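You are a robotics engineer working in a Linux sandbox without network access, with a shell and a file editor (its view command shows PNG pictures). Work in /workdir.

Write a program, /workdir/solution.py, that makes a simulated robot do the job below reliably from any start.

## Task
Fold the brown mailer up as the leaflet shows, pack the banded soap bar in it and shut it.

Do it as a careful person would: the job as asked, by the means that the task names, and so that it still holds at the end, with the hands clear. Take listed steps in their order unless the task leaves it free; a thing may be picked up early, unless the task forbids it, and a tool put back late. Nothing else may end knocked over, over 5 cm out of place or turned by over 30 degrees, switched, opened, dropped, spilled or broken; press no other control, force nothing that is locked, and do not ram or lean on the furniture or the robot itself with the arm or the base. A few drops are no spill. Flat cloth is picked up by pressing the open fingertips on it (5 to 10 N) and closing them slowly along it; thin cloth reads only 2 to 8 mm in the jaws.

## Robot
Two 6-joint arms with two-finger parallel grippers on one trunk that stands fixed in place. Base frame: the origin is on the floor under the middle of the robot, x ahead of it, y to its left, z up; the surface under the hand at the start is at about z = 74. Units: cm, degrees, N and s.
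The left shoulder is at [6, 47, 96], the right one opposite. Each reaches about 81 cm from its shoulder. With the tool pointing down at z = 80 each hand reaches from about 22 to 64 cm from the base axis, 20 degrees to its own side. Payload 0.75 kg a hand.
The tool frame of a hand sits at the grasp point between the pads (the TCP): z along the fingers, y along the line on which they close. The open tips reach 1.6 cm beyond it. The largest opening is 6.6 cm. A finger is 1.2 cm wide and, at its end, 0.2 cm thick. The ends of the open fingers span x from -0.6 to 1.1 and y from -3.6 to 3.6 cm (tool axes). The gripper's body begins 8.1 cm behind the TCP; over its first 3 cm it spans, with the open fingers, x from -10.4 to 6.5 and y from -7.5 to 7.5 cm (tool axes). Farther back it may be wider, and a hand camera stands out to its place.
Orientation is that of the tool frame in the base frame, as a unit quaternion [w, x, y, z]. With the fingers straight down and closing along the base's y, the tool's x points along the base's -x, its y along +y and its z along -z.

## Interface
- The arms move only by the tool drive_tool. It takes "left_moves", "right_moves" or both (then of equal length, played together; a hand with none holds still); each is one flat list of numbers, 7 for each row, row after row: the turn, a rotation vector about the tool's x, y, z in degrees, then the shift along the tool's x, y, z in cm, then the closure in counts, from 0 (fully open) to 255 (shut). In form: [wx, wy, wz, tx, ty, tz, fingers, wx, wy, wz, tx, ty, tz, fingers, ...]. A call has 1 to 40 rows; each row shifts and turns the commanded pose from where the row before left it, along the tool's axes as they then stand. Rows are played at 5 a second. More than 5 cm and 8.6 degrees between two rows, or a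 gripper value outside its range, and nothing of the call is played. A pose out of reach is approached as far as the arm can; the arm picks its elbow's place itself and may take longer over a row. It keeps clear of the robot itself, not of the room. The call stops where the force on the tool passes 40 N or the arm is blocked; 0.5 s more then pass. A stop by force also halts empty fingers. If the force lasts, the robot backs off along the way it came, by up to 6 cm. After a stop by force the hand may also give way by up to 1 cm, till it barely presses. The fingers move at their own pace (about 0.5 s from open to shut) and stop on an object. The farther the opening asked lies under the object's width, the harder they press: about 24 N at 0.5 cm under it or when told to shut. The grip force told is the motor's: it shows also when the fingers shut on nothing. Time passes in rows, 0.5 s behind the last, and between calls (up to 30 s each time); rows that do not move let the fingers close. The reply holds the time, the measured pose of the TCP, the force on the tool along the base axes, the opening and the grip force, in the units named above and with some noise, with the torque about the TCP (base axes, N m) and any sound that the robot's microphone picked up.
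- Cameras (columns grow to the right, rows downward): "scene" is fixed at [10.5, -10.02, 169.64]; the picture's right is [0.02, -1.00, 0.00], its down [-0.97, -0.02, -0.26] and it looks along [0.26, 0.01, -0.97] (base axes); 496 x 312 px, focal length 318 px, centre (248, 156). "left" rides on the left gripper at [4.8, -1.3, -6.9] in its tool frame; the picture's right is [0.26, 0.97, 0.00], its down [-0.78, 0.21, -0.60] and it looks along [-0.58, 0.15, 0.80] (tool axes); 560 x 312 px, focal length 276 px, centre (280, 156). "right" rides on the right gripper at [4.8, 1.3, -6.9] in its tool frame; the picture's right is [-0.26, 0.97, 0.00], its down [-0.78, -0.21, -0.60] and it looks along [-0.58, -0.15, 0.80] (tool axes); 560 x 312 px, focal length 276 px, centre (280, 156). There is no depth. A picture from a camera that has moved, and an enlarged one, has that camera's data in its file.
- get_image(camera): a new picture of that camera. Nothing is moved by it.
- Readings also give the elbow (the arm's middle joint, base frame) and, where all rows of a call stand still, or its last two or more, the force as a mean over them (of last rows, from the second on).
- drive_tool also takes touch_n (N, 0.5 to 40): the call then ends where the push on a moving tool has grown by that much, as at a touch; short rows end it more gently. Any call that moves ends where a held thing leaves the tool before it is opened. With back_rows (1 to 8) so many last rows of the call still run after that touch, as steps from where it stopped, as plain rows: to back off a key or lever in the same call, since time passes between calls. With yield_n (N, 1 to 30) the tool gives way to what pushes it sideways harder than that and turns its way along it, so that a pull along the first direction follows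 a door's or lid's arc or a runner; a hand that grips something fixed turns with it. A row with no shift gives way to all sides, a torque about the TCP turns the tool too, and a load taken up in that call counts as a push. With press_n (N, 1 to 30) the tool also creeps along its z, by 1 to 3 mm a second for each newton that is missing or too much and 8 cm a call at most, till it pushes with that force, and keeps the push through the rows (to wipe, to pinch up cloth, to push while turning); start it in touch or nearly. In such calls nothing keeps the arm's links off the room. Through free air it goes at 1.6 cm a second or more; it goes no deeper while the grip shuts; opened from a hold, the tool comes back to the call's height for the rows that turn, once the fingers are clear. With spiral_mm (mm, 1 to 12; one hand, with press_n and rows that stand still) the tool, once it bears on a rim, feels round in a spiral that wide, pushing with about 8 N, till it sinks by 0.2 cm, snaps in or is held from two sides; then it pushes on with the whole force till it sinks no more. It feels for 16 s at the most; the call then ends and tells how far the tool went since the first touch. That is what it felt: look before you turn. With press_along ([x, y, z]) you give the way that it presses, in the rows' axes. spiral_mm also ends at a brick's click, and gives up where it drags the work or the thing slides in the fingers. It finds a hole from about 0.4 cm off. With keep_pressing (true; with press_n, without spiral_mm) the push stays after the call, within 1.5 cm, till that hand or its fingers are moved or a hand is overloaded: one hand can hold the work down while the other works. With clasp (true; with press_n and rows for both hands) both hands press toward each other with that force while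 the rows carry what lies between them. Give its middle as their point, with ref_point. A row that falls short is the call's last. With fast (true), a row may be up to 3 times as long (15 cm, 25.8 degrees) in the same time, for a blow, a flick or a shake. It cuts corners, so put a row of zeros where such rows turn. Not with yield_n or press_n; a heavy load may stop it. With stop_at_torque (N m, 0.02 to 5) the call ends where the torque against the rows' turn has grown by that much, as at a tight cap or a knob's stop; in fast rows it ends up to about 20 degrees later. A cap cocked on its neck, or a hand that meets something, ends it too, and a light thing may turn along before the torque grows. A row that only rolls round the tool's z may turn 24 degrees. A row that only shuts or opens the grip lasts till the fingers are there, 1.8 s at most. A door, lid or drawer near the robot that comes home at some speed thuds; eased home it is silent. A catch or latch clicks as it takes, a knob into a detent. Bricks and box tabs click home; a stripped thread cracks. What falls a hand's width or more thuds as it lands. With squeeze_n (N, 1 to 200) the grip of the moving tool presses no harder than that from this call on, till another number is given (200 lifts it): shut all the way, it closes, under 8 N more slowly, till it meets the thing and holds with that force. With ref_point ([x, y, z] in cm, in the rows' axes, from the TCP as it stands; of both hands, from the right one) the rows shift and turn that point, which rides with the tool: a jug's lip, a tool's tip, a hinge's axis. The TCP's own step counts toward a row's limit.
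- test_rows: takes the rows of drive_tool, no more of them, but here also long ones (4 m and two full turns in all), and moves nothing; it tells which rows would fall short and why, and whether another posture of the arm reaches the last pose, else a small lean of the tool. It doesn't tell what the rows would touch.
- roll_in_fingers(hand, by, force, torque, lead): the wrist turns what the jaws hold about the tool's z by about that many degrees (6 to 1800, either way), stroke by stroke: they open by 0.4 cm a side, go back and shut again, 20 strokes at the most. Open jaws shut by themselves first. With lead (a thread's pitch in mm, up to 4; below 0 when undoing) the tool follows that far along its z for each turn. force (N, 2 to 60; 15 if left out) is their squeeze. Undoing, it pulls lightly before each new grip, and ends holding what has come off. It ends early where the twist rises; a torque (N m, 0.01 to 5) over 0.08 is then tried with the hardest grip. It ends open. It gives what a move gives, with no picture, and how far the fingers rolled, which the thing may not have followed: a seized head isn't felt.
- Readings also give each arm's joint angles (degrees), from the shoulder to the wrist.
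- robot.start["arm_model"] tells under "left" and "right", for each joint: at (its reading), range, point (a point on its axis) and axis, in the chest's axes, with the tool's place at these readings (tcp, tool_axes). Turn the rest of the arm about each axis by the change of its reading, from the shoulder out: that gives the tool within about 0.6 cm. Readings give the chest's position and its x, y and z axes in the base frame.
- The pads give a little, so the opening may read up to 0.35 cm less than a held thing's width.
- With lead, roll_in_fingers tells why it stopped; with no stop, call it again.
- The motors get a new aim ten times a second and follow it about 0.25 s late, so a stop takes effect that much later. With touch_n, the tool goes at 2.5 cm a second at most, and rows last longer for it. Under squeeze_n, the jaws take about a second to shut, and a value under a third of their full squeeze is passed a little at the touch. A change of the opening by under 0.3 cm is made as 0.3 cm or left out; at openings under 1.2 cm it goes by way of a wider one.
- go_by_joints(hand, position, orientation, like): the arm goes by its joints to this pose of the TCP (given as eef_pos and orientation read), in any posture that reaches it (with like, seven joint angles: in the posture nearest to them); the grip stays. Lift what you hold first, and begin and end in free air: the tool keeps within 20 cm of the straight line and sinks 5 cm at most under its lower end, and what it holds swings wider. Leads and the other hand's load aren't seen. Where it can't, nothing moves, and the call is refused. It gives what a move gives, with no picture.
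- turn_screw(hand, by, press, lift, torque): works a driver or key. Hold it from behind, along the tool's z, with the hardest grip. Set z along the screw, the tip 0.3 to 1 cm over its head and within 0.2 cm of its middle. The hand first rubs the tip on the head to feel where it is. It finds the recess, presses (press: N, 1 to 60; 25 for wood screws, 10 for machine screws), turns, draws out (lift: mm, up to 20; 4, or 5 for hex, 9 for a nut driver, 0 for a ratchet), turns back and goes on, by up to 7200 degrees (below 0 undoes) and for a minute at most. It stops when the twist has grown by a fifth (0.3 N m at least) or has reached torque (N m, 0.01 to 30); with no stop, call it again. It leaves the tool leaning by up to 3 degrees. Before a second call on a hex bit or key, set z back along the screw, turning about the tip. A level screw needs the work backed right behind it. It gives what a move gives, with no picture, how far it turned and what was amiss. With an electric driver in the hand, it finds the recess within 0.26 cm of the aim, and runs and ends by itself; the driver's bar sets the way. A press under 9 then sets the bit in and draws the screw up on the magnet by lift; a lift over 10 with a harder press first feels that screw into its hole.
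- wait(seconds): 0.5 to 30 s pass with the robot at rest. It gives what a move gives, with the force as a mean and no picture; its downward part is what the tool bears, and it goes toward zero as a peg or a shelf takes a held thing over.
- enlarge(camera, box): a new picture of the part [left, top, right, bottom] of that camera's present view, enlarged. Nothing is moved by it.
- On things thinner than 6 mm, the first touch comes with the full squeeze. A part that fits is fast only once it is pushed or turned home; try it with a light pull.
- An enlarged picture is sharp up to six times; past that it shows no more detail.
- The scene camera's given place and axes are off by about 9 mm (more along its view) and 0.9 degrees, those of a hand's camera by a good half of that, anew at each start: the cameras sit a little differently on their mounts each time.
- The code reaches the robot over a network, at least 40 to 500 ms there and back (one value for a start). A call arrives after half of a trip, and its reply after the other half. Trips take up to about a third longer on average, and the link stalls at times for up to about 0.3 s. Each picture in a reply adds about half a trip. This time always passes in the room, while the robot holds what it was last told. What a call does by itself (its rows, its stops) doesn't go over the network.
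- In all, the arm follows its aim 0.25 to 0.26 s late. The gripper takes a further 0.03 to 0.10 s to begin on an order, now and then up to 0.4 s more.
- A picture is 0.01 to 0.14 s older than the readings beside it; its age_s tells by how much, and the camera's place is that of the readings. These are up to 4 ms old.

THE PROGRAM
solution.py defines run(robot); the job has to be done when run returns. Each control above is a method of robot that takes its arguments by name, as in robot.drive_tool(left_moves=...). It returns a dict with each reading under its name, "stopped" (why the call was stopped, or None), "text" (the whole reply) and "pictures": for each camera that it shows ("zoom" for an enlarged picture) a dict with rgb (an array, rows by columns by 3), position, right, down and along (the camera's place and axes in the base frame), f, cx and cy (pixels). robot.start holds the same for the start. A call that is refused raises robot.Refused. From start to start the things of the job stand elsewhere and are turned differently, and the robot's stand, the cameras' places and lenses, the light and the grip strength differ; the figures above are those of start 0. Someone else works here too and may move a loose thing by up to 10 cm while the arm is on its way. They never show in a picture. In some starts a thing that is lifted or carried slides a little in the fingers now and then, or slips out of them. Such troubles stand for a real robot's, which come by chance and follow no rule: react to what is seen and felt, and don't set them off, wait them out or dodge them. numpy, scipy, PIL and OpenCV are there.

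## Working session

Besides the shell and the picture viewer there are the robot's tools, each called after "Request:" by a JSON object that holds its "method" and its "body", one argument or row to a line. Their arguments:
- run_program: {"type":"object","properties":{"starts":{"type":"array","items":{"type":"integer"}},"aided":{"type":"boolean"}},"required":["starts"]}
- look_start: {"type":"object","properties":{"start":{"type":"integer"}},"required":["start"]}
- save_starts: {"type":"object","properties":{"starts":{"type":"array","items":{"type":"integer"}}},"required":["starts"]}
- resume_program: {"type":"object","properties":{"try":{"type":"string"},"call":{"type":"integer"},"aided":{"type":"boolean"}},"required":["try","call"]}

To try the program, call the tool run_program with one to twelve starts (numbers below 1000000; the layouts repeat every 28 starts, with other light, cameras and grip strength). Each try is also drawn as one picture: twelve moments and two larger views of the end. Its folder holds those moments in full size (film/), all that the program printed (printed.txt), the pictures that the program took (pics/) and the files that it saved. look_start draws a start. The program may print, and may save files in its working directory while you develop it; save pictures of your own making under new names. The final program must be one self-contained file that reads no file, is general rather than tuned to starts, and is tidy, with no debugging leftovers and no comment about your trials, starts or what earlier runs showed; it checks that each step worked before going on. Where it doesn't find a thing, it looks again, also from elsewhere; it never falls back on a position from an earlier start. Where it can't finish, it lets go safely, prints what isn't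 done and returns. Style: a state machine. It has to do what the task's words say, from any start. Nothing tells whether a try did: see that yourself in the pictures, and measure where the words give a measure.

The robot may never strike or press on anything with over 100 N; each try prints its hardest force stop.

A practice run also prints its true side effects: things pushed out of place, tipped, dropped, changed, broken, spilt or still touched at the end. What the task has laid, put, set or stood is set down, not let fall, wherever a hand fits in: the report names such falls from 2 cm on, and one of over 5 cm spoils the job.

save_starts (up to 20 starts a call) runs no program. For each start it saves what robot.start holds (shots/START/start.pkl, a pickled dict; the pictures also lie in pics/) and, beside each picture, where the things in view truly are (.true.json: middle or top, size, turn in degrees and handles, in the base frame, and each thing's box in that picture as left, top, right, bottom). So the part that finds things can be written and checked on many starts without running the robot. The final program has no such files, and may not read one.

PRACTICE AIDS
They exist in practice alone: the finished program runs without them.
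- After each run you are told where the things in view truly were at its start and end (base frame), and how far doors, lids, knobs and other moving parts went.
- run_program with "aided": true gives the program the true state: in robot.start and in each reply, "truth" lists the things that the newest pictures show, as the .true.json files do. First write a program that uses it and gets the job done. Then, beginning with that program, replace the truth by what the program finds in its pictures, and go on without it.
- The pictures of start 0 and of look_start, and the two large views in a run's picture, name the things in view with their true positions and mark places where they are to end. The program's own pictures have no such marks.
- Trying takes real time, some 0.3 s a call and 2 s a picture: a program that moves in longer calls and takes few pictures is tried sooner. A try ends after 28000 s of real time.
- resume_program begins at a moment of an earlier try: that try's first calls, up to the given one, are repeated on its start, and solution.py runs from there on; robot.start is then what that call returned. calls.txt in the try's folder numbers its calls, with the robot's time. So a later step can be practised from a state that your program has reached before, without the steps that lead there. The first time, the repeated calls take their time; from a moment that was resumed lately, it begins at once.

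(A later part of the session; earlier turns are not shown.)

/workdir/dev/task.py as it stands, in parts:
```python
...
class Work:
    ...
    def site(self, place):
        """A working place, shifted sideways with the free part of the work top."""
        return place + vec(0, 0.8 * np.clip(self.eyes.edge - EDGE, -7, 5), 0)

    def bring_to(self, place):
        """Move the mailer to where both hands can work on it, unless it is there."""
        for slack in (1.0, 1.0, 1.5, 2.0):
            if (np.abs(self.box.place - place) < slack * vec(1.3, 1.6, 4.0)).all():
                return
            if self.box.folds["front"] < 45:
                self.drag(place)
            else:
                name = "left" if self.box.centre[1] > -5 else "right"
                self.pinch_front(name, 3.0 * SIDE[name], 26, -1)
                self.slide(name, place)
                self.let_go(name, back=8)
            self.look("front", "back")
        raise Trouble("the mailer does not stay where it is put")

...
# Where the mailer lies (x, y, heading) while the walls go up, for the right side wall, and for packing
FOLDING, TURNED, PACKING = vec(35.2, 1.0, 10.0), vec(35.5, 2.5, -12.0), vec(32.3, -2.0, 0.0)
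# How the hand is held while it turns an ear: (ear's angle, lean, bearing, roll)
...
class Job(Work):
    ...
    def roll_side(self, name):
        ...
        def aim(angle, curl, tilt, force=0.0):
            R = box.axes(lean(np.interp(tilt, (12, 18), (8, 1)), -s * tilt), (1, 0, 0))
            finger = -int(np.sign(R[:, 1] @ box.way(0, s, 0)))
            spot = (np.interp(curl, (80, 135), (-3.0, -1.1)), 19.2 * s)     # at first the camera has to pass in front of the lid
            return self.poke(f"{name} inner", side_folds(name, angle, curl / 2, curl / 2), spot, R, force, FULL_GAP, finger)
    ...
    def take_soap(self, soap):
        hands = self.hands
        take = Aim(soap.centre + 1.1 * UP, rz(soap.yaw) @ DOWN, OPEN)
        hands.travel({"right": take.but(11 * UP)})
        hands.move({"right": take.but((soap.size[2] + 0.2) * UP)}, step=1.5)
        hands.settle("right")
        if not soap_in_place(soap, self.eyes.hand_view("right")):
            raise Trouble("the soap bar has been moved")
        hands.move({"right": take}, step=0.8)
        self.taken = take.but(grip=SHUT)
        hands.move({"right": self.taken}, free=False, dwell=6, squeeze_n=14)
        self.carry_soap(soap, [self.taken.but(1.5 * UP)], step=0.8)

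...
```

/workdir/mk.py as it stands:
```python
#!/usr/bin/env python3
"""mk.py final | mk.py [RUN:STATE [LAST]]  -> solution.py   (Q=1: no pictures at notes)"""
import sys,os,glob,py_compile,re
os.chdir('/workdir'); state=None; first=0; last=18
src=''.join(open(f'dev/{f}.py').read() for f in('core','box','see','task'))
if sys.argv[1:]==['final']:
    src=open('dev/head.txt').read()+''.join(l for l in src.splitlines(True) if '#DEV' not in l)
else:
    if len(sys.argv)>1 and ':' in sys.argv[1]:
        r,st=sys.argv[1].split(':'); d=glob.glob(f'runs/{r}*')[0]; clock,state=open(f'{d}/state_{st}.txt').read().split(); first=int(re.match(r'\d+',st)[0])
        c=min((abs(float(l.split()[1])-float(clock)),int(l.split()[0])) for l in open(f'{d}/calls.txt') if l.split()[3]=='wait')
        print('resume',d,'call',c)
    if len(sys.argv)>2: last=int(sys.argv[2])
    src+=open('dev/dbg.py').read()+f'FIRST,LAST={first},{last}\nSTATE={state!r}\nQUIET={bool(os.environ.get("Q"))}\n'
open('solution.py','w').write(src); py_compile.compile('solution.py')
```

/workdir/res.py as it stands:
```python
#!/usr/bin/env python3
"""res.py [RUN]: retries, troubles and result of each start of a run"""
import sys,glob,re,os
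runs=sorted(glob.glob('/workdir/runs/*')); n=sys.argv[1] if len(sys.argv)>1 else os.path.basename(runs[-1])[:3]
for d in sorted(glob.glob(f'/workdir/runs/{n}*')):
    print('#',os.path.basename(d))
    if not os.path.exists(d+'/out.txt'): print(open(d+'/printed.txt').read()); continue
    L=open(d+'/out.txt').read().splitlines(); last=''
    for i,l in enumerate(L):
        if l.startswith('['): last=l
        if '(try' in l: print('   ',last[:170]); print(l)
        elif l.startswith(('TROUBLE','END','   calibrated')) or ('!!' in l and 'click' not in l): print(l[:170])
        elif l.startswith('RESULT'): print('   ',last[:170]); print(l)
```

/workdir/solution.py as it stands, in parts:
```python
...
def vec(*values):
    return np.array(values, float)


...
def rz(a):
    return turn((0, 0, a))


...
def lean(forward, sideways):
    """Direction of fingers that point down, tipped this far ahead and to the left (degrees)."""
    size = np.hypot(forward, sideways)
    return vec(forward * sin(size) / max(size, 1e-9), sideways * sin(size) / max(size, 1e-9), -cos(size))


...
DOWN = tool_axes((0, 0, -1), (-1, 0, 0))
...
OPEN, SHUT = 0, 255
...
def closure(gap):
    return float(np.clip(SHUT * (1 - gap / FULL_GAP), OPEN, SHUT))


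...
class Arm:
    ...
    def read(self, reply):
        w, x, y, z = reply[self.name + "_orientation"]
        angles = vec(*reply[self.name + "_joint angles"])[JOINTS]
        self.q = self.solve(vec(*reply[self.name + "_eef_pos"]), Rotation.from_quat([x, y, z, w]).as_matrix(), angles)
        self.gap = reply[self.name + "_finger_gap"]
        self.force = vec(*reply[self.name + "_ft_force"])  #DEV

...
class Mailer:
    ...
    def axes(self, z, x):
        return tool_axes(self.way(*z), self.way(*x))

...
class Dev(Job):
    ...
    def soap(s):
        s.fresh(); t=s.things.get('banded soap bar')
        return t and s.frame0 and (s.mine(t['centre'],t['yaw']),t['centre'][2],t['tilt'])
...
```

```bash
cd /workdir; sed -i 's/vec(0, 0.8 \* np.clip(self.eyes.edge - EDGE, -7, 5), 0)/vec(0, np.interp(self.eyes.edge - EDGE, (-7, 0, 5), (-5.6, 0, 2)), 0)/' dev/task.py
for c in "5|0 0 0" "5|1.3 1.6 4" "5|1.3 1.6 -4" "5|-1.3 1.6 -4" "5|-1.3 -1.6 -4" "5|1.3 -1.6 4"; do echo "--- $c"; SOAP=34,-27.9 SH=${c%|*} ROOMONLY=1 ./mock.py "range(1,19)" ${c#*|} | grep -v "^[0-9]" | grep -v "l.cam/r.finger-1=1.0$" | cut -c1-150; done
```

```text
--- 5|0 0 0
  take_soap:568<pack_soap:583 r  r.finger-1/guests=0.0
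rows 2501
--- 5|1.3 1.6 4
  take_soap:568<pack_soap:583 r  r.finger-1/guests=0.0
rows 2512
--- 5|1.3 1.6 -4
  roll_side:474<fold_side:511 l q6=-167..-18 
TROUBLE 8 the left hand does not reach [31. 27. 82.] ['<lambda>:750', 'fold_side:511', 'roll_side:475']
rows 1279
--- 5|-1.3 1.6 -4
  approach:57<pry_front:275 r  r.rail/beam=0.7
  together:86<pry_front:280 rl  r.rail/beam=0.1
  together:86<pry_front:281 rl  r.rail/beam=0.6
  pry_front:277<lift_front:313 r  r.rail/beam=0.5
  together:86<pry_front:280 rl  r.rail/beam=0.1
  together:86<pry_front:281 rl  r.rail/beam=0.6
  pry_front:277<lift_front:313 r  r.rail/beam=0.5
  together:86<pry_front:280 rl  r.rail/beam=0.1
  together:86<pry_front:281 rl  r.rail/beam=0.6
TROUBLE 8 the left hand does not reach [28. 27. 82.] ['<lambda>:750', 'fold_side:511', 'roll_side:475']
rows 1282
--- 5|-1.3 -1.6 -4
  approach:57<pry_front:275 r  r.rail/beam=0.7
  together:86<pry_front:280 rl  r.rail/beam=0.1
  together:86<pry_front:281 rl  r.rail/beam=0.6
  pry_front:277<lift_front:313 r  r.rail/beam=0.5
  together:86<pry_front:280 rl  r.rail/beam=0.1
  together:86<pry_front:281 rl  r.rail/beam=0.6
  pry_front:277<lift_front:313 r  r.rail/beam=0.5
  together:86<pry_front:280 rl  r.rail/beam=0.1
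  together:86<pry_front:281 rl  r.rail/beam=0.6
  roll_side:475<fold_side:511 l q6=-167..-160 
  raise_side:446<<lambda>:749 r  r.rail/guests=1.1
  take_soap:568<pack_soap:583 r  r.finger-1/guests=0.0
  twist:616<fold_tuck:649 r q4=77..166 
  twist:619<fold_tuck:649 r q4=112..166 
rows 2499
--- 5|1.3 -1.6 4
  raise_side:446<<lambda>:749 r  r.rail/guests=0.8
  take_soap:568<pack_soap:583 r  r.finger-1/guests=0.0
rows 2501
```

```bash
cd /workdir; python3 - <<'E'
def sub(f,a,b):
    s=open(f).read(); assert a in s,(f,a); open(f,'w').write(s.replace(a,b,1))
T='dev/task.py'
sub(T,'''            R = box.axes(lean(np.interp(tilt, (12, 18), (8, 1)), -s * tilt), (1, 0, 0))''','''            early = np.interp(tilt, (12, 18), (0, 1))
            R = box.axes(lean(8 - 7 * early, -s * tilt), (1, 0.2 * s * early, 0))''')
sub(T,"vec(35.2, 1.0, 10.0)","vec(35.4, 1.0, 10.0)"); sub(T,"slack * vec(1.3, 1.6, 4.0)","slack * vec(1.0, 1.6, 4.0)")
sub(T,"rz(soap.yaw) @ DOWN, OPEN)","rz(soap.yaw) @ DOWN, closure(soap.size[1] + 1.1))")
E
for c in "5|1.0 1.6 -4" "5|-1 1.6 -4" "0|-1 -1.6 4" "-5|1 -1.6 4"; do echo "--- $c"; SOAP=34,-27.9 SH=${c%|*} ROOMONLY=1 ./mock.py "range(1,19)" ${c#*|} | grep -v "^[0-9]" | grep -v "l.cam/r.finger-1=1.0$" | cut -c1-150|uniq; done; grep -h -m1 -A12 '"guest soap"' shots/0/pics/*scene.true.json | tr -d ' \n' | cut -c1-300; ./mk.py 0 0; python3 -m pyflakes solution.py 2>&1 | head
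```

```text
--- 5|1.0 1.6 -4
  take_soap:569<pack_soap:584 r  r.finger-1/guests=0.2
  twist:617<fold_tuck:650 r q4=75..167 
  twist:620<fold_tuck:650 r q4=108..167 
rows 2498
--- 5|-1 1.6 -4
  approach:57<pry_front:275 r  r.rail/beam=0.9
  together:86<pry_front:280 rl  r.rail/beam=0.6
  together:86<pry_front:281 rl  r.rail/beam=1.1
  pry_front:277<lift_front:313 r  r.rail/beam=0.8
  together:86<pry_front:280 rl  r.rail/beam=0.6
  together:86<pry_front:281 rl  r.rail/beam=1.1
  pry_front:277<lift_front:313 r  r.rail/beam=0.8
  together:86<pry_front:280 rl  r.rail/beam=0.6
  together:86<pry_front:281 rl  r.rail/beam=1.1
  take_soap:569<pack_soap:584 r  r.finger-1/guests=0.2
  twist:617<fold_tuck:650 r q4=77..170 
  twist:620<fold_tuck:650 r q4=112..170 
rows 2505
--- 0|-1 -1.6 4
  approach:57<pry_front:275 r  r.rail/beam=1.1
  together:86<pry_front:280 rl  r.rail/beam=0.9
  pry_front:277<lift_front:313 r  r.rail/beam=1.0
  together:86<pry_front:280 rl  r.rail/beam=0.9
  pry_front:277<lift_front:313 r  r.rail/beam=1.0
  together:86<pry_front:280 rl  r.rail/beam=0.9
rows 2502
--- -5|1 -1.6 4
rows 2496
{"time_s":0.0,"things":[{"name":"brownmailer","centre":[27.5,-4.1,74.1],"size":[17.6,10.3,0.3],"yaw":-88.0,"tilt":0,"foot_top_z":[74.0,74.3],"box":[199,171,258,206]},{"name":"bandedsoapbar","centre":[35.3,-28.0,75.5],"size":[10.5,5.1,3.0],"yaw":21.0,"tilt":0,"foot_top_z":[74.0,77.0],"box":[293,145,3
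python3.13: No module named pyflakes
```

Request:
{"method": "run_program", "body": {
  "starts": [3],
  "aided": true
}}

```text
start 3: the program ran to its end; ended at 103 s after 59 calls; force stops 0; side effects: none; picture: runs/084_start3/film.png
truly, at the start (base frame, cm): brown mailer middle [32.3, 0.9, 74.1], turned -122.0 degrees; banded soap bar middle [32.6, -26.7, 75.5], turned -7.0 degrees; brown mailer inside top [32.6, 0.7, 74.3], turned -122.0 degrees; brown mailer left front ear middle [31.4, 14.1, 74.1], turned to -0.0 degrees (shut 90.0, open 0.0); brown mailer left outer wall middle [38.4, 10.7, 74.1], turned to -0.0 degrees (shut 90.0, open 0.0); brown mailer left wall top middle [40.1, 13.3, 74.1], turned to -0.0 degrees (shut 90.0, open 0.0); brown mailer left inner wall middle [41.7, 15.9, 74.1], turned to -0.0 degrees (shut 90.0, open 0.0); brown mailer front wall middle [25.6, 5.1, 74.1], turned to 0.0 degrees (shut 90.0, open 0.0); brown mailer left back ear middle [44.5, 5.9, 74.1], turned to 0.0 degrees (shut 90.0, open 0.0); brown mailer back wall middle [39.0, -3.3, 74.1], turned to -0.0 degrees (shut 90.0, open 0.0); brown mailer left lid wing middle [50.7, 0.8, 74.1], turned to 0.0 degrees (shut 90.0, open 0.0); brown mailer right front ear middle [20.0, -4.1, 74.1], turned to -0.0 degrees (shut 90.0, open 0.0); brown mailer right outer wall middle [26.1, -8.9, 74.1], turned to -0.0 degrees (shut 90.0, open 0.0); brown mailer lid middle [45.5, -7.4, 74.1], turned to -0.0 degrees (shut 90.0, open 0.0); brown mailer right back ear middle [33.2, -12.3, 74.1], turned to 0.0 degrees (shut 90.0, open 0.0); brown mailer right inner wall middle [22.9, -14.1, 74.1], turned to -0.0 degrees (shut 90.0, open 0.0)
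truly, at the end (base frame, cm): brown mailer middle [32.3, 0.9, 74.1], turned -122.0 degrees; banded soap bar middle [32.6, -26.7, 75.5], turned -7.0 degrees; brown mailer inside top [32.6, 0.7, 74.3], turned -122.0 degrees; brown mailer left front ear middle [31.4, 14.1, 74.1], turned to -0.0 degrees (shut 90.0, open 0.0); brown mailer right inner wall middle [22.9, -14.1, 74.1], turned to -0.0 degrees (shut 90.0, open 0.0); brown mailer right wall top middle [24.5, -11.5, 74.1], turned to -0.0 degrees (shut 90.0, open 0.0); brown mailer right back ear middle [33.2, -12.3, 74.1], turned to 0.0 degrees (shut 90.0, open 0.0); brown mailer right outer wall middle [26.1, -8.9, 74.1], turned to -0.0 degrees (shut 90.0, open 0.0); brown mailer left outer wall middle [38.4, 10.7, 74.1], turned to -0.0 degrees (shut 90.0, open 0.0); brown mailer right lid wing middle [40.4, -15.6, 74.1], turned to 0.0 degrees (shut 90.0, open 0.0); brown mailer left wall top middle [40.1, 13.3, 74.1], turned to -0.0 degrees (shut 90.0, open 0.0); brown mailer front wall middle [25.6, 5.1, 74.1], turned to 0.0 degrees (shut 90.0, open 0.0); guest soap middle [26.8, -37.0, 76.7], turned -87.0 degrees; brown mailer left inner wall middle [41.7, 15.9, 74.1], turned to -0.0 degrees (shut 90.0, open 0.0); guest soap middle [32.8, -37.0, 76.7], turned -92.0 degrees; brown mailer right front ear middle [20.0, -4.1, 74.1], turned to -0.0 degrees (shut 90.0, open 0.0)
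truly, parts that move: brown mailer left front ear turns from 90 (shut) to 0 (open) degrees: -0 at the start, -0 to -0 on the way, -0 at the end; brown mailer left outer wall turns from 90 (shut) to 0 (open) degrees: -0 at the start, -0 to -0 on the way, -0 at the end; brown mailer left wall top turns from 90 (shut) to 0 (open) degrees: -0 at the start, -0 to -0 on the way, -0 at the end; brown mailer left inner wall turns from 90 (shut) to 0 (open) degrees: -0 at the start, -0 to -0 on the way, -0 at the end; brown mailer front wall turns from 90 (shut) to 0 (open) degrees: 0 at the start, 0 to 0 on the way, 0 at the end; brown mailer left back ear turns from 90 (shut) to 0 (open) degrees: 0 at the start, 0 to 0 on the way, 0 at the end; brown mailer back wall turns from 90 (shut) to 0 (open) degrees: -0 at the start, -0 to -0 on the way, -0 at the end; brown mailer left lid wing turns from 90 (shut) to 0 (open) degrees: 0 at the start, 0 to 0 on the way, 0 at the end
```

```bash
cd /workdir; cat runs/084_start3/out.txt | cut -c1-150; ./mk.py
```

```text
== 0 find the flat mailer 
   survey [ 32.47   1.33 -31.78] [ 32.47   1.33 -31.78] [ 32.52   1.39 -31.87] 10
   survey [ 32.47   1.33 -31.78] [ 32.47   1.33 -31.78] [ 32.52   1.39 -31.88] 11
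   calibrated [ 32.12   1.17 -31.44] 0.05 [-0.14 -0.06  0.11 -1.22  1.56  0.71] [-0.16 -0.26  0.04  2.07 -0.77  0.77]
   frame off [-0.18  0.27  0.56]
   edge 24.25
[1] look 100s [ 32.2   1.2 -31.4] fit 0.97  | off [0.1 0.  0. ]  
RESULT 1 103s
```

Request:
{"method": "run_program", "body": {
  "starts": [1,7,9,4,10,3],
  "aided": true
}}

```text
start 1: the program ran to its end; ended at 1037 s after 505 calls; force stops 1, the hardest at 46 N; side effects: none; picture: runs/085_start1/film.png
truly, at the start (base frame, cm): brown mailer middle [34.5, -7.9, 74.1], turned -114.0 degrees; banded soap bar middle [37.9, -27.6, 75.5], turned -24.0 degrees; brown mailer inside top [34.9, -8.1, 74.3], turned -114.0 degrees; guest soap middle [38.8, -37.0, 76.7], turned -88.0 degrees; guest soap middle [44.8, -37.0, 76.7], turned -93.0 degrees; brown mailer front wall middle [27.3, -4.8, 74.1], turned to 0.0 degrees (shut 90.0, open 0.0); brown mailer left front ear middle [31.7, 5.0, 74.1], turned to -0.0 degrees (shut 90.0, open 0.0); guest soap middle [32.8, -37.0, 76.7], turned -92.0 degrees; brown mailer left outer wall middle [39.1, 2.7, 74.1], turned to -0.0 degrees (shut 90.0, open 0.0); brown mailer left wall top middle [40.4, 5.5, 74.1], turned to -0.0 degrees (shut 90.0, open 0.0); guest soap middle [26.8, -37.0, 76.7], turned -87.0 degrees; washcloth middle [34.1, -57.7, 76.0], its own corners [[35.4, -57.5, 74.5], [42.8, -65.9, 74.5], [22.0, -57.0, 74.5], [34.5, -43.8, 74.6]], 40% lying open; brown mailer left inner wall middle [41.6, 8.3, 74.1], turned to -0.0 degrees (shut 90.0, open 0.0); brown mailer right front ear middle [23.1, -14.7, 74.1], turned to -0.0 degrees (shut 90.0, open 0.0); brown mailer back wall middle [41.7, -11.1, 74.1], turned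 to -0.0 degrees (shut 90.0, open 0.0); brown mailer left back ear middle [45.9, -1.2, 74.1], turned to 0.0 degrees (shut 90.0, open 0.0)
truly, at the end (base frame, cm): brown mailer middle [35.5, 1.1, 74.1], turned -75.0 degrees; banded soap bar middle [38.1, -27.6, 75.5], turned -24.0 degrees; brown mailer inside top [35.9, 1.2, 74.3], turned -75.0 degrees; brown mailer left lid wing middle [38.0, 11.8, 84.7], turned to 7.6 degrees (shut 90.0, open 0.0); brown mailer left inner wall middle [32.9, 10.9, 80.2], turned to 68.8 degrees (shut 90.0, open 0.0); brown mailer left wall top middle [32.3, 13.2, 78.6], turned to 34.5 degrees (shut 90.0, open 0.0); brown mailer tuck flap middle [40.4, 2.4, 92.0], turned to 1.0 degrees (shut 90.0, open 0.0); brown mailer left front ear middle [30.0, 8.5, 77.1], turned to 87.4 degrees (shut 90.0, open 0.0); brown mailer left outer wall middle [32.7, 11.4, 76.2], turned to 48.9 degrees (shut 90.0, open 0.0); brown mailer right lid wing middle [43.2, -6.9, 84.7], turned to 0.0 degrees (shut 90.0, open 0.0); brown mailer left back ear middle [36.2, 10.4, 76.9], turned to 82.1 degrees (shut 90.0, open 0.0); brown mailer right front ear middle [34.4, -8.0, 77.1], turned to 88.6 degrees (shut 90.0, open 0.0); brown mailer lid middle [40.7, 2.5, 84.6], turned to 6.6 degrees (shut 90.0, open 0.0); brown mailer right inner wall middle [40.0, -16.0, 74.4], turned to 1.1 degrees (shut 90.0, open 0.0); brown mailer right wall top middle [39.2, -13.1, 74.2], turned to 1.0 degrees (shut 90.0, open 0.0); brown mailer right outer wall middle [38.5, -10.1, 74.2], turned to 0.8 degrees (shut 90.0, open 0.0)
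truly, parts that move: brown mailer front wall turns from 90 (shut) to 0 (open) degrees: 0 at the start, 0 to 138.2 on the way, 79.9 at the end; brown mailer left front ear turns from 90 (shut) to 0 (open) degrees: -0 at the start, -7.4 to 150.7 on the way, 87.4 at the end; brown mailer left outer wall turns from 90 (shut) to 0 (open) degrees: -0 at the start, -0 to 90.5 on the way, 48.9 at the end; brown mailer left wall top turns from 90 (shut) to 0 (open) degrees: -0 at the start, -30.9 to 63.5 on the way, 34.5 at the end; brown mailer left inner wall turns from 90 (shut) to 0 (open) degrees: -0 at the start, -0.1 to 122.8 on the way, 68.8 at the end; brown mailer right front ear turns from 90 (shut) to 0 (open) degrees: -0 at the start, -7.4 to 154.9 on the way, 88.6 at the end; brown mailer back wall turns from 90 (shut) to 0 (open) degrees: -0 at the start, -0 to 151.6 on the way, 85.5 at the end; brown mailer left back ear turns from 90 (shut) to 0 (open) degrees: 0 at the start, -41.6 to 138.1 on the way, 82.1 at the end
roll the left wall in: the left tab did not click
roll the left wall in: the left wall is not between the fingers
roll the left wall in: the left wall is not between the fingers
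roll the left wall in: stopped in row 30 (left hand): the force on the tool passed its limit at 46 N (the readings are from after the stop); the commanded pose is now the measured one

start 7: the program ran to its end; ended at 1228 s after 588 calls; force stops 0; side effects: none; picture: runs/085_start7/film.png
truly, at the start (base frame, cm): brown mailer middle [26.8, -5.1, 74.1], turned -92.0 degrees; banded soap bar middle [35.8, -32.7, 75.5], turned 170.0 degrees; brown mailer inside top [27.2, -5.1, 74.3], turned -92.0 degrees; brown mailer left outer wall middle [27.1, 6.5, 74.1], turned to -0.0 degrees (shut 90.0, open 0.0); brown mailer back wall middle [34.7, -5.3, 74.1], turned to -0.0 degrees (shut 90.0, open 0.0); brown mailer left back ear middle [34.9, 5.4, 74.1], turned to 0.0 degrees (shut 90.0, open 0.0); brown mailer left wall top middle [27.2, 9.6, 74.1], turned to -0.0 degrees (shut 90.0, open 0.0); brown mailer front wall middle [19.0, -4.9, 74.1], turned to -0.0 degrees (shut 90.0, open 0.0); brown mailer left front ear middle [19.4, 5.9, 74.1], turned to -0.0 degrees (shut 90.0, open 0.0); brown mailer left inner wall middle [27.3, 12.6, 74.1], turned to -0.0 degrees (shut 90.0, open 0.0); brown mailer lid middle [42.5, -5.5, 74.1], turned to -0.0 degrees (shut 90.0, open 0.0); brown mailer left lid wing middle [42.8, 4.2, 74.1], turned to 0.0 degrees (shut 90.0, open 0.0); brown mailer right outer wall middle [26.5, -16.7, 74.1], turned to -0.0 degrees (shut 90.0, open 0.0); brown mailer right back ear middle [34.3, -16.0, 74.1], turned to 0.0 degrees (shut 90.0, open 0.0); guest soap middle [44.8, -42.0, 76.7], turned -93.0 degrees; guest soap middle [38.8, -42.0, 76.7], turned -88.0 degrees
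truly, at the end (base frame, cm): brown mailer middle [35.5, -3.0, 74.1], turned -76.0 degrees; banded soap bar middle [35.8, -32.7, 75.5], turned 170.0 degrees; brown mailer inside top [35.9, -2.9, 74.3], turned -76.0 degrees; brown mailer left lid wing middle [37.9, 7.6, 84.7], turned to 7.0 degrees (shut 90.0, open 0.0); brown mailer right lid wing middle [42.7, -11.2, 84.7], turned to 0.0 degrees (shut 90.0, open 0.0); brown mailer left inner wall middle [33.1, 7.0, 80.6], turned to 70.8 degrees (shut 90.0, open 0.0); brown mailer left wall top middle [32.6, 9.0, 78.8], turned to 22.9 degrees (shut 90.0, open 0.0); brown mailer tuck flap middle [39.8, -1.9, 92.0], turned to 0.7 degrees (shut 90.0, open 0.0); brown mailer right front ear middle [34.2, -12.1, 77.1], turned to 87.0 degrees (shut 90.0, open 0.0); brown mailer left outer wall middle [33.0, 7.3, 76.3], turned to 51.9 degrees (shut 90.0, open 0.0); brown mailer lid middle [40.4, -1.8, 84.6], turned to 6.7 degrees (shut 90.0, open 0.0); brown mailer left front ear middle [30.2, 4.5, 77.1], turned to 90.3 degrees (shut 90.0, open 0.0); brown mailer front wall middle [30.0, -4.3, 76.8], turned to 80.7 degrees (shut 90.0, open 0.0); brown mailer right back ear middle [40.7, -11.2, 76.9], turned to 70.0 degrees (shut 90.0, open 0.0); brown mailer left back ear middle [36.4, 6.2, 76.9], turned to 84.3 degrees (shut 90.0, open 0.0); brown mailer right wall top middle [38.9, -17.2, 74.2], turned to 1.0 degrees (shut 90.0, open 0.0)
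truly, parts that move: brown mailer left outer wall turns from 90 (shut) to 0 (open) degrees: -0 at the start, -1.4 to 90.5 on the way, 51.9 at the end; brown mailer back wall turns from 90 (shut) to 0 (open) degrees: -0 at the start, -0 to 150.4 on the way, 87.3 at the end; brown mailer left back ear turns from 90 (shut) to 0 (open) degrees: 0 at the start, -36.8 to 142.5 on the way, 84.3 at the end; brown mailer left wall top turns from 90 (shut) to 0 (open) degrees: -0 at the start, -1.6 to 67.7 on the way, 22.9 at the end; brown mailer front wall turns from 90 (shut) to 0 (open) degrees: -0 at the start, -0 to 138.9 on the way, 80.7 at the end; brown mailer left front ear turns from 90 (shut) to 0 (open) degrees: -0 at the start, -8.6 to 155 on the way, 90.3 at the end; brown mailer left inner wall turns from 90 (shut) to 0 (open) degrees: -0 at the start, -1.3 to 120.5 on the way, 70.8 at the end; brown mailer lid turns from 90 (shut) to 0 (open) degrees: -0 at the start, -0 to 17.3 on the way, 6.7 at the end
roll the left wall in: the left tab did not click
roll the left wall in: the left tab did not click
roll the left wall in: the left tab did not click
roll the left wall in: the left tab did not click

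start 9: the program ran to its end; ended at 1415 s after 701 calls; force stops 0; side effects: none; picture: runs/085_start9/film.png
truly, at the start (base frame, cm): brown mailer middle [33.7, 0.8, 74.1], turned -55.0 degrees; banded soap bar middle [41.2, -26.3, 75.5], turned -168.0 degrees; brown mailer inside top [34.0, 1.0, 74.3], turned -55.0 degrees; guest soap middle [44.8, -37.0, 76.7], turned -93.0 degrees; guest soap middle [38.8, -37.0, 76.7], turned -88.0 degrees; guest soap middle [32.8, -37.0, 76.7], turned -92.0 degrees; brown mailer right inner wall middle [43.8, -13.7, 74.1], turned to -0.0 degrees (shut 90.0, open 0.0); guest soap middle [26.8, -37.0, 76.7], turned -87.0 degrees; brown mailer back wall middle [40.2, 5.3, 74.1], turned to -0.0 degrees (shut 90.0, open 0.0); brown mailer left back ear middle [34.0, 14.1, 74.1], turned to 0.0 degrees (shut 90.0, open 0.0); brown mailer left outer wall middle [27.1, 10.4, 74.1], turned to -0.0 degrees (shut 90.0, open 0.0); brown mailer right wall top middle [42.1, -11.3, 74.1], turned to -0.0 degrees (shut 90.0, open 0.0); brown mailer left wall top middle [25.3, 12.9, 74.1], turned to -0.0 degrees (shut 90.0, open 0.0); brown mailer lid middle [46.6, 9.7, 74.1], turned to -0.0 degrees (shut 90.0, open 0.0); brown mailer left lid wing middle [41.1, 17.7, 74.1], turned to 0.0 degrees (shut 90.0, open 0.0); brown mailer front wall middle [27.2, -3.7, 74.1], turned to 0.0 degrees (shut 90.0, open 0.0)
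truly, at the end (base frame, cm): brown mailer middle [31.6, -1.5, 74.1], turned -89.0 degrees; guest soap middle [32.8, -37.0, 76.7], turned -92.0 degrees; guest soap middle [26.8, -37.0, 76.7], turned -87.0 degrees; guest soap middle [38.8, -37.0, 76.7], turned -88.0 degrees; guest soap middle [44.8, -37.0, 76.7], turned -93.0 degrees; brown mailer right wall top middle [31.7, -10.0, 79.7], turned to 80.0 degrees (shut 90.0, open 0.0); brown mailer right outer wall middle [31.7, -10.3, 76.9], turned to 89.6 degrees (shut 90.0, open 0.0); brown mailer right inner wall middle [31.7, -9.6, 77.1], turned to 99.2 degrees (shut 90.0, open 0.0); brown mailer right lid wing middle [31.8, -9.1, 77.4], turned to 91.9 degrees (shut 90.0, open 0.0); brown mailer left wall top middle [31.4, 7.0, 79.6], turned to 93.8 degrees (shut 90.0, open 0.0); brown mailer left outer wall middle [31.4, 7.4, 76.9], turned to 89.5 degrees (shut 90.0, open 0.0); brown mailer left inner wall middle [31.4, 6.6, 76.9], turned to 85.5 degrees (shut 90.0, open 0.0); brown mailer lid middle [31.6, -1.5, 79.4], turned to 91.5 degrees (shut 90.0, open 0.0); brown mailer tuck flap middle [26.7, -1.6, 76.8], turned to 88.1 degrees (shut 90.0, open 0.0); brown mailer front wall middle [26.4, -1.6, 76.9], turned to 89.3 degrees (shut 90.0, open 0.0); brown mailer back wall middle [36.6, -1.4, 76.9], turned to 91.2 degrees (shut 90.0, open 0.0)
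truly, parts that move: brown mailer right inner wall turns from 90 (shut) to 0 (open) degrees: -0 at the start, -0 to 111.3 on the way, 99.2 at the end; brown mailer back wall turns from 90 (shut) to 0 (open) degrees: -0 at the start, -0 to 149.8 on the way, 91.2 at the end; brown mailer left back ear turns from 90 (shut) to 0 (open) degrees: 0 at the start, -34.3 to 139.2 on the way, 89.4 at the end; brown mailer left outer wall turns from 90 (shut) to 0 (open) degrees: -0 at the start, -0 to 90.5 on the way, 89.5 at the end; brown mailer right wall top turns from 90 (shut) to 0 (open) degrees: -0 at the start, -0 to 98.3 on the way, 80 at the end; brown mailer left wall top turns from 90 (shut) to 0 (open) degrees: -0 at the start, -0.1 to 98.9 on the way, 93.8 at the end; brown mailer lid turns from 90 (shut) to 0 (open) degrees: -0 at the start, -73.3 to 91.5 on the way, 91.5 at the end; brown mailer left lid wing turns from 90 (shut) to 0 (open) degrees: 0 at the start, -0.8 to 167.8 on the way, 96.6 at the end

start 4: the program ran to its end; ended at 501 s after 294 calls; force stops 0; side effects: none; picture: runs/085_start4/film.png
truly, at the start (base frame, cm): brown mailer middle [33.5, -5.4, 74.1], turned -75.0 degrees; banded soap bar middle [48.6, -24.6, 75.5], turned 178.0 degrees; brown mailer inside top [33.9, -5.3, 74.3], turned -75.0 degrees; guest soap middle [44.8, -37.0, 76.7], turned -93.0 degrees; guest soap middle [38.8, -37.0, 76.7], turned -88.0 degrees; guest soap middle [32.8, -37.0, 76.7], turned -92.0 degrees; brown mailer right inner wall middle [38.2, -22.4, 74.1], turned to -0.0 degrees (shut 90.0, open 0.0); brown mailer right wall top middle [37.4, -19.5, 74.1], turned to -0.0 degrees (shut 90.0, open 0.0); brown mailer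 right outer wall middle [36.6, -16.5, 74.1], turned to -0.0 degrees (shut 90.0, open 0.0); brown mailer right back ear middle [43.9, -13.6, 74.1], turned to 0.0 degrees (shut 90.0, open 0.0); brown mailer left outer wall middle [30.4, 5.8, 74.1], turned to -0.0 degrees (shut 90.0, open 0.0); brown mailer right front ear middle [28.9, -17.8, 74.1], turned to -0.0 degrees (shut 90.0, open 0.0); brown mailer left front ear middle [23.2, 2.9, 74.1], turned to -0.0 degrees (shut 90.0, open 0.0); brown mailer left wall top middle [29.6, 8.8, 74.1], turned to -0.0 degrees (shut 90.0, open 0.0); brown mailer left inner wall middle [28.8, 11.7, 74.1], turned to -0.0 degrees (shut 90.0, open 0.0); brown mailer front wall middle [25.9, -7.5, 74.1], turned to 0.0 degrees (shut 90.0, open 0.0)
truly, at the end (base frame, cm): brown mailer middle [35.8, 0.3, 74.2], turned -76.0 degrees; banded soap bar middle [49.2, -24.6, 75.5], turned 174.0 degrees; brown mailer inside top [36.2, 0.4, 74.3], turned -76.0 degrees; brown mailer left inner wall middle [31.6, 17.5, 74.2], turned to 0.0 degrees (shut 90.0, open 0.0); brown mailer left wall top middle [32.3, 14.6, 74.2], turned to 0.2 degrees (shut 90.0, open 0.0); brown mailer right front ear middle [30.8, -12.0, 74.2], turned to 0.0 degrees (shut 90.0, open 0.0); brown mailer left outer wall middle [33.1, 11.6, 74.2], turned to 0.1 degrees (shut 90.0, open 0.0); brown mailer left front ear middle [25.7, 8.9, 74.2], turned to 0.0 degrees (shut 90.0, open 0.0); brown mailer right inner wall middle [40.0, -16.9, 74.2], turned to 0.0 degrees (shut 90.0, open 0.0); brown mailer right wall top middle [39.3, -14.0, 74.2], turned to 0.1 degrees (shut 90.0, open 0.0); guest soap middle [26.8, -37.0, 76.7], turned -87.0 degrees; brown mailer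 right outer wall middle [38.5, -11.0, 74.2], turned to 0.1 degrees (shut 90.0, open 0.0); brown mailer left back ear middle [40.8, 12.5, 74.2], turned to 0.0 degrees (shut 90.0, open 0.0); guest soap middle [32.8, -37.0, 76.7], turned -92.0 degrees; guest soap middle [38.8, -37.0, 76.7], turned -88.0 degrees; brown mailer front wall middle [28.2, -1.6, 74.2], turned to 0.0 degrees (shut 90.0, open 0.0)
truly, parts that move: brown mailer right inner wall turns from 90 (shut) to 0 (open) degrees: -0 at the start, -0 to 0.1 on the way, 0 at the end; brown mailer right wall top turns from 90 (shut) to 0 (open) degrees: -0 at the start, -0 to 0.1 on the way, 0.1 at the end; brown mailer right outer wall turns from 90 (shut) to 0 (open) degrees: -0 at the start, -0 to 0.1 on the way, 0.1 at the end; brown mailer right back ear turns from 90 (shut) to 0 (open) degrees: 0 at the start, 0 to 0 on the way, 0 at the end; brown mailer left outer wall turns from 90 (shut) to 0 (open) degrees: -0 at the start, -0 to 0.2 on the way, 0.1 at the end; brown mailer right front ear turns from 90 (shut) to 0 (open) degrees: -0 at the start, -0 to -0 on the way, 0 at the end; brown mailer left front ear turns from 90 (shut) to 0 (open) degrees: -0 at the start, -0 to -0 on the way, 0 at the end; brown mailer left wall top turns from 90 (shut) to 0 (open) degrees: -0 at the start, -0 to 0.2 on the way, 0.2 at the end
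find the flat mailer: the views of the blank do not agree

start 10: the program ran to its end; ended at 1314 s after 689 calls; force stops 0; side effects: none; picture: runs/085_start10/film.png
truly, at the start (base frame, cm): brown mailer middle [32.0, 3.1, 74.1], turned -71.0 degrees; banded soap bar middle [34.0, -23.9, 75.5], turned 14.0 degrees; brown mailer inside top [32.4, 3.2, 74.3], turned -71.0 degrees; brown mailer left back ear middle [35.8, 15.8, 74.1], turned to 0.0 degrees (shut 90.0, open 0.0); brown mailer left outer wall middle [28.2, 14.0, 74.1], turned to -0.0 degrees (shut 90.0, open 0.0); brown mailer left wall top middle [27.1, 16.9, 74.1], turned to -0.0 degrees (shut 90.0, open 0.0); brown mailer back wall middle [39.5, 5.7, 74.1], turned to -0.0 degrees (shut 90.0, open 0.0); brown mailer left inner wall middle [26.1, 19.8, 74.1], turned to -0.0 degrees (shut 90.0, open 0.0); brown mailer left lid wing middle [43.6, 17.4, 74.1], turned to 0.0 degrees (shut 90.0, open 0.0); brown mailer left front ear middle [21.1, 10.6, 74.1], turned to -0.0 degrees (shut 90.0, open 0.0); brown mailer lid middle [46.8, 8.3, 74.1], turned to -0.0 degrees (shut 90.0, open 0.0); brown mailer front wall middle [24.6, 0.5, 74.1], turned to 0.0 degrees (shut 90.0, open 0.0); brown mailer right front ear middle [28.2, -9.6, 74.1], turned to -0.0 degrees (shut 90.0, open 0.0); brown mailer right wall top middle [36.9, -10.8, 74.1], turned to -0.0 degrees (shut 90.0, open 0.0); brown mailer right inner wall middle [37.9, -13.6, 74.1], turned to -0.0 degrees (shut 90.0, open 0.0); brown mailer right outer wall middle [35.9, -7.9, 74.1], turned to -0.0 degrees (shut 90.0, open 0.0)
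truly, at the end (base frame, cm): brown mailer middle [32.4, 0.6, 74.1], turned -91.0 degrees; guest soap middle [32.8, -32.0, 76.7], turned -92.0 degrees; guest soap middle [26.8, -32.0, 76.7], turned -87.0 degrees; guest soap middle [38.8, -32.0, 76.7], turned -88.0 degrees; guest soap middle [44.8, -32.0, 76.7], turned -93.0 degrees; brown mailer left wall top middle [32.5, 9.1, 79.6], turned to 93.9 degrees (shut 90.0, open 0.0); brown mailer right wall top middle [32.3, -7.9, 79.7], turned to 80.4 degrees (shut 90.0, open 0.0); brown mailer left outer wall middle [32.5, 9.4, 76.9], turned to 89.5 degrees (shut 90.0, open 0.0); brown mailer left inner wall middle [32.5, 8.7, 76.9], turned to 85.4 degrees (shut 90.0, open 0.0); brown mailer right outer wall middle [32.3, -8.3, 76.9], turned to 89.6 degrees (shut 90.0, open 0.0); brown mailer right inner wall middle [32.3, -7.6, 77.1], turned to 98.7 degrees (shut 90.0, open 0.0); washcloth middle [34.1, -52.7, 76.0], its own corners [[35.4, -52.5, 74.5], [42.8, -60.9, 74.5], [22.0, -52.0, 74.5], [34.6, -38.8, 74.6]], 40% lying open; brown mailer lid middle [32.5, 0.6, 79.4], turned to 91.5 degrees (shut 90.0, open 0.0); brown mailer tuck flap middle [27.6, 0.6, 76.8], turned to 88.0 degrees (shut 90.0, open 0.0); brown mailer front wall middle [27.2, 0.6, 76.9], turned to 89.3 degrees (shut 90.0, open 0.0); brown mailer back wall middle [37.5, 0.5, 76.9], turned to 91.2 degrees (shut 90.0, open 0.0)
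truly, parts that move: brown mailer left back ear turns from 90 (shut) to 0 (open) degrees: 0 at the start, -33.1 to 138.8 on the way, 89.4 at the end; brown mailer left outer wall turns from 90 (shut) to 0 (open) degrees: -0 at the start, -0 to 90.5 on the way, 89.5 at the end; brown mailer left wall top turns from 90 (shut) to 0 (open) degrees: -0 at the start, -0 to 98.2 on the way, 93.9 at the end; brown mailer back wall turns from 90 (shut) to 0 (open) degrees: -0 at the start, -0 to 149.5 on the way, 91.2 at the end; brown mailer left inner wall turns from 90 (shut) to 0 (open) degrees: -0 at the start, -0 to 111.2 on the way, 85.4 at the end; brown mailer left lid wing turns from 90 (shut) to 0 (open) degrees: 0 at the start, -0.2 to 165 on the way, 93.4 at the end; brown mailer left front ear turns from 90 (shut) to 0 (open) degrees: -0 at the start, -11.2 to 147.4 on the way, 89.4 at the end; brown mailer lid turns from 90 (shut) to 0 (open) degrees: -0 at the start, -73.3 to 91.5 on the way, 91.5 at the end
fold the right wing: the mailer has been moved

start 3: the program ran to its end; ended at 1302 s after 665 calls; force stops 1, the hardest at 40 N; side effects: order box left roll is still touched; picture: runs/085_start3/film.png
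truly, at the start (base frame, cm): brown mailer middle [32.3, 0.9, 74.1], turned -122.0 degrees; banded soap bar middle [32.6, -26.7, 75.5], turned -7.0 degrees; brown mailer inside top [32.6, 0.7, 74.3], turned -122.0 degrees; brown mailer left front ear middle [31.4, 14.1, 74.1], turned to -0.0 degrees (shut 90.0, open 0.0); brown mailer left outer wall middle [38.4, 10.7, 74.1], turned to -0.0 degrees (shut 90.0, open 0.0); brown mailer left wall top middle [40.1, 13.3, 74.1], turned to -0.0 degrees (shut 90.0, open 0.0); brown mailer left inner wall middle [41.7, 15.9, 74.1], turned to -0.0 degrees (shut 90.0, open 0.0); brown mailer front wall middle [25.6, 5.1, 74.1], turned to 0.0 degrees (shut 90.0, open 0.0); brown mailer left back ear middle [44.5, 5.9, 74.1], turned to 0.0 degrees (shut 90.0, open 0.0); brown mailer back wall middle [39.0, -3.3, 74.1], turned to -0.0 degrees (shut 90.0, open 0.0); brown mailer left lid wing middle [50.7, 0.8, 74.1], turned to 0.0 degrees (shut 90.0, open 0.0); brown mailer right front ear middle [20.0, -4.1, 74.1], turned to -0.0 degrees (shut 90.0, open 0.0); brown mailer right outer wall middle [26.1, -8.9, 74.1], turned to -0.0 degrees (shut 90.0, open 0.0); brown mailer lid middle [45.5, -7.4, 74.1], turned to -0.0 degrees (shut 90.0, open 0.0); brown mailer right back ear middle [33.2, -12.3, 74.1], turned to 0.0 degrees (shut 90.0, open 0.0); brown mailer right inner wall middle [22.9, -14.1, 74.1], turned to -0.0 degrees (shut 90.0, open 0.0)
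truly, at the end (base frame, cm): brown mailer middle [38.3, 15.0, 86.5], turned -170.0 degrees; brown mailer inside top [38.2, 14.6, 86.5], turned -170.0 degrees; brown mailer left wall top middle [36.3, 15.7, 96.4], turned to 86.8 degrees (shut 90.0, open 0.0); brown mailer left front ear middle [39.0, 18.6, 95.1], turned to 89.4 degrees (shut 90.0, open 0.0); brown mailer left lid wing middle [38.1, 15.5, 94.8], turned to 91.8 degrees (shut 90.0, open 0.0); brown mailer left inner wall middle [38.6, 15.6, 95.1], turned to 92.5 degrees (shut 90.0, open 0.0); brown mailer left outer wall middle [39.0, 15.7, 95.7], turned to 89.5 degrees (shut 90.0, open 0.0); brown mailer lid middle [33.4, 15.0, 88.4], turned to 91.4 degrees (shut 90.0, open 0.0); brown mailer tuck flap middle [35.7, 19.9, 87.1], turned to 88.1 degrees (shut 90.0, open 0.0); brown mailer front wall middle [35.7, 20.2, 87.1], turned to 89.3 degrees (shut 90.0, open 0.0); brown mailer back wall middle [35.8, 10.0, 87.8], turned to 91.0 degrees (shut 90.0, open 0.0); brown mailer right wall top middle [30.0, 14.6, 80.6], turned to 80.0 degrees (shut 90.0, open 0.0); brown mailer right inner wall middle [32.5, 14.6, 80.0], turned to 99.1 degrees (shut 90.0, open 0.0); brown mailer right outer wall middle [32.4, 14.5, 79.3], turned to 89.6 degrees (shut 90.0, open 0.0); guest soap middle [32.8, -37.0, 76.7], turned -92.0 degrees; guest soap middle [26.8, -37.0, 76.7], turned -87.0 degrees
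truly, parts that move: brown mailer left front ear turns from 90 (shut) to 0 (open) degrees: -0 at the start, -6.1 to 148.3 on the way, 89.4 at the end; brown mailer left outer wall turns from 90 (shut) to 0 (open) degrees: -0 at the start, -0 to 90.5 on the way, 89.5 at the end; brown mailer left wall top turns from 90 (shut) to 0 (open) degrees: -0 at the start, -0 to 98.5 on the way, 86.8 at the end; brown mailer left inner wall turns from 90 (shut) to 0 (open) degrees: -0 at the start, -0 to 109.7 on the way, 92.5 at the end; brown mailer front wall turns from 90 (shut) to 0 (open) degrees: 0 at the start, 0 to 137.6 on the way, 89.3 at the end; brown mailer left back ear turns from 90 (shut) to 0 (open) degrees: 0 at the start, -34.7 to 141.6 on the way, 89.4 at the end; brown mailer back wall turns from 90 (shut) to 0 (open) degrees: -0 at the start, -0 to 149.9 on the way, 91 at the end; brown mailer left lid wing turns from 90 (shut) to 0 (open) degrees: 0 at the start, 0 to 162 on the way, 91.8 at the end
bring the lid forward: stopped in row 3 (left hand): the force on the tool passed its limit at 40 N (the readings are from after the stop); the commanded pose is now the measured one
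```

```bash
cd /workdir; ./res.py
```

```text
# 085_start1
   calibrated [ 34.35  -8.06 -23.96] 0.14 [-0.03  0.04 -0.41  1.18  0.33  0.02] [ 0.21 -0.15  0.34 -1.45  0.32 -4.31]
TROUBLE roll the left wall in the left tab did not click
    [33] look 792s [36.2  1.  14.4] fit 0.90 back=80 front=80 Lbe=86 Lfe=69 Li=59 Lo=51 Lt=45 lid=6 Rbe=82 Rfe=99 | off [ 0.1 -0.1 -0.7]  Lfe-19 Lbe+6 Lw-10 Lt+13 Li-13 Rfe+1
== 8 roll the left wall in (try 1)
TROUBLE roll the left wall in the left wall is not between the fingers
    [37] look 896s [35.2  1.1 12.4] fit 0.91 back=86 front=80 Lbe=88 Lfe=63 Li=28 Lo=52 Lt=26 lid=7 Rbe=81 Rfe=101 | off [ 0.1  0.  -0.6]  Lfe-24 Lw-9 Lt+28 Li-27 Rfe+13
== 8 roll the left wall in (try 2)
TROUBLE roll the left wall in the left wall is not between the fingers
    [40] look 966s [35.1  1.  13.8] fit 0.91 back=85 front=80 Lbe=88 Lfe=61 Li=28 Lo=49 Lt=26 lid=7 Rbe=82 Rfe=103 | off [ 0.1 -0.  -0.2]  Lfe-26 Lbe+6 Lw-8 Lt+29 Li-26 Rfe+1
== 8 roll the left wall in (try 3)
   !! 1013.9 {'stopped': 'stopped in row 30 (left hand): the force on the tool passed its limit at 46 N (the readings are from after the stop); the commanded pose is now 
TROUBLE roll the left wall in stopped in row 30 (left hand): the force on the tool passed its limit at 46 N (the readings are from after the stop); the commanded pose is 
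    [42] look 1032s [35.4  0.9 14.6] fit 0.91 back=86 front=79 Lbe=90 Lfe=55 Li=58 Lo=48 Lt=45 lid=7 Rbe=82 Rfe=105 | off [ 0.1 -0.1 -0.5]  Lfe-33 Lbe+8 Lw-8 Lt+11 Li-11 Rfe+
RESULT 8 1037s
# 085_start10
   calibrated [32.23  2.88 19.36] 0.09 [-0.29 -0.21  0.27  1.69 -0.54 -1.81] [ 0.13 -0.05 -0.02 -0.08 -1.54 -0.54]
TROUBLE fold the right wing the mailer has been moved
    [46] look 1050s [33.8  1.1 -5.4] fit 0.98 back=89 front=89 Lw=57 lid=-39 Rw=54 tuck=66 | off [ 0.1  0.1 -0.8]  
== 15 fold the right wing (try 1)
    [57] look 1259s [32.7  0.3 -0.7] fit 0.84 back=89 front=89 Lw=101 lid=101 Rw=95 tuck=76 | off [ 0.1  0.  -0. ]  Lt-13 Li+14
== 18 shut the lid (try 1)
    [61] look 1310s [32.8  0.4 -0.8] fit 0.84 back=89 front=89 Lw=101 lid=89 Rw=94 tuck=90 | off [ 0.1  0.  -0.2]  Lt-13 Li+14
RESULT 19 1314s
# 085_start3
   calibrated [ 32.15   1.15 -31.46] 0.06 [-0.16 -0.05  0.1  -1.24  1.55  0.7 ] [-0.2  -0.28  0.08  2.07 -0.78  0.75]
   !! 650.9 {'stopped': 'stopped in row 4 (left hand): the held thing left the tool; the commanded pose is now the measured one', 'stopped in row 4 (left hand)': 'the hel
   !! 1140.6 {'stopped': 'stopped in row 3 (left hand): the force on the tool passed its limit at 40 N (the readings are from after the stop); the commanded pose is now t
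TROUBLE bring the lid forward stopped in row 3 (left hand): the force on the tool passed its limit at 40 N (the readings are from after the stop); the commanded pose is n
    [49] look 1156s [33.8 -2.6  2.3] fit 0.92 back=89 front=89 Lw=97 lid=-41 Rw=97 tuck=66 | off [ 0.1  0.  -0.3]  Lw+5
== 17 bring the lid forward (try 1)
END Lost('the mailer is not seen standing on the table') Traceback (most recent call last):
    [58] look 1301s [ 38.7  13.6 -99.7] fit 0.13 back=89 front=89 Lw=97 lid=-6 Rw=101 tuck=110 | off [  0.7  -1.7 -20.3] TILT 68 lid-97 tuck+22 Lw+5 Lt-6 Li+6 Rw+12
RESULT 18 1301s
# 085_start4
   calibrated [33.59 -4.7  16.34] 0.38 [ 0.87 -0.07  0.05 -2.99 -2.36 -0.82] [-0.79 -0.95  0.31  5.85  1.01 -1.14]
TROUBLE find the flat mailer the views of the blank do not agree
    
== 0 find the flat mailer (try 1)
   calibrated [33.84 -4.59 16.2 ] 0.06 [ 0.64 -0.07 -0.33 -3.06 -2.52 -1.28] [-0.62 -0.13 -0.82  5.93  1.25 -1.02]
    [6] look 298s [36.4  0.5 13.7] fit 0.99  | off [ 0.2 -0.1 -0.5]  
== 1 lift the front wall (try 1)
    [10] look 354s [36.5  0.5 14.4] fit 0.99  | off [ 0.1 -0.1 -0.8]  
== 1 lift the front wall (try 2)
    [15] look 436s [36.   1.1 13.7] fit 0.99  | off [ 0.1 -0.1 -0.5]  
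== 1 lift the front wall (try 3)
    [19] look 499s [36.2  1.1 14.3] fit 0.98  | off [ 0.1 -0.1 -0.9]  
RESULT 1 501s
# 085_start7
   calibrated [26.49 -5.31 -1.75] 0.06 [-0.45 -0.15  0.09  1.27  2.27  1.05] [ 0.04 -0.17  0.41 -0.58 -0.69 -2.37]
   !! 755.3 {'stopped': 'stopped in row 4 (left hand): the held thing left the tool; the commanded pose is now the measured one', 'stopped in row 4 (left hand)': 'the hel
TROUBLE roll the left wall in the left tab did not click
    [33] look 828s [35.  -3.  13.7] fit 0.90 back=82 front=81 Lbe=82 Lfe=64 Li=56 Lo=49 Lt=53 lid=4 Rbe=84 Rfe=93 | off [ 0.  -0.1 -0.5]  Lfe-25 Lw-9 Lt+16 Li-15 Rfe+6 Rbe+14
== 8 roll the left wall in (try 1)
TROUBLE roll the left wall in the left tab did not click
    [47] look 948s [34.9 -3.3 15. ] fit 0.89 back=88 front=81 Lbe=85 Lfe=59 Li=51 Lo=50 Lt=41 lid=7 Rbe=87 Rfe=96 | off [-0.  -0.1 -0.2]  Lfe-31 Lw-8 Lt+16 Li-20 Rfe+9 Rbe+17
== 8 roll the left wall in (try 2)
TROUBLE roll the left wall in the left tab did not click
    [62] look 1105s [35.2 -3.  11.8] fit 0.91 back=87 front=81 Lbe=93 Lfe=52 Li=51 Lo=50 Lt=41 lid=7 Rbe=86 Rfe=98 | off [-0.  -0.1 -0.4]  Lfe-38 Lbe+9 Lw-7 Lt+18 Li-21 Rfe+1
== 8 roll the left wall in (try 3)
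TROUBLE roll the left wall in the left tab did not click
    [76] look 1223s [35.1 -3.2 13.6] fit 0.89 back=87 front=81 Lbe=94 Lfe=46 Li=52 Lo=50 Lt=39 lid=7 Rbe=87 Rfe=99 | off [-0.1 -0.1 -0.7]  Lfe-44 Lbe+10 Lw-7 Lt+17 Li-18 Rfe+
RESULT 8 1228s
# 085_start9
   calibrated [33.45  0.63 34.89] 0.06 [ 0.48 -0.07 -0.51 -0.62  1.91 -0.54] [ 0.65  0.09 -0.16 -1.44  0.17  2.08]
    [23] look 656s [35.5  1.5 11. ] fit 0.95 back=76 front=79 Lbe=85 Lfe=80 lid=5 Rbe=72 Rfe=88 | off [0.  0.1 0.1]  Lfe-6
== 7 raise the left wall (try 1)
   !! 1384.7 {'stopped': 'stopped in row 10 (right hand): the held thing left the tool; the commanded pose is now the measured one', 'stopped in row 10 (right hand)': 'th
    [57] look 1411s [31.4 -1.5  0.9] fit 0.86 back=89 front=89 Lw=98 lid=90 Rw=96 tuck=90 | off [ 0.1  0.2 -0. ]  Lt-13
RESULT 19 1415s
```

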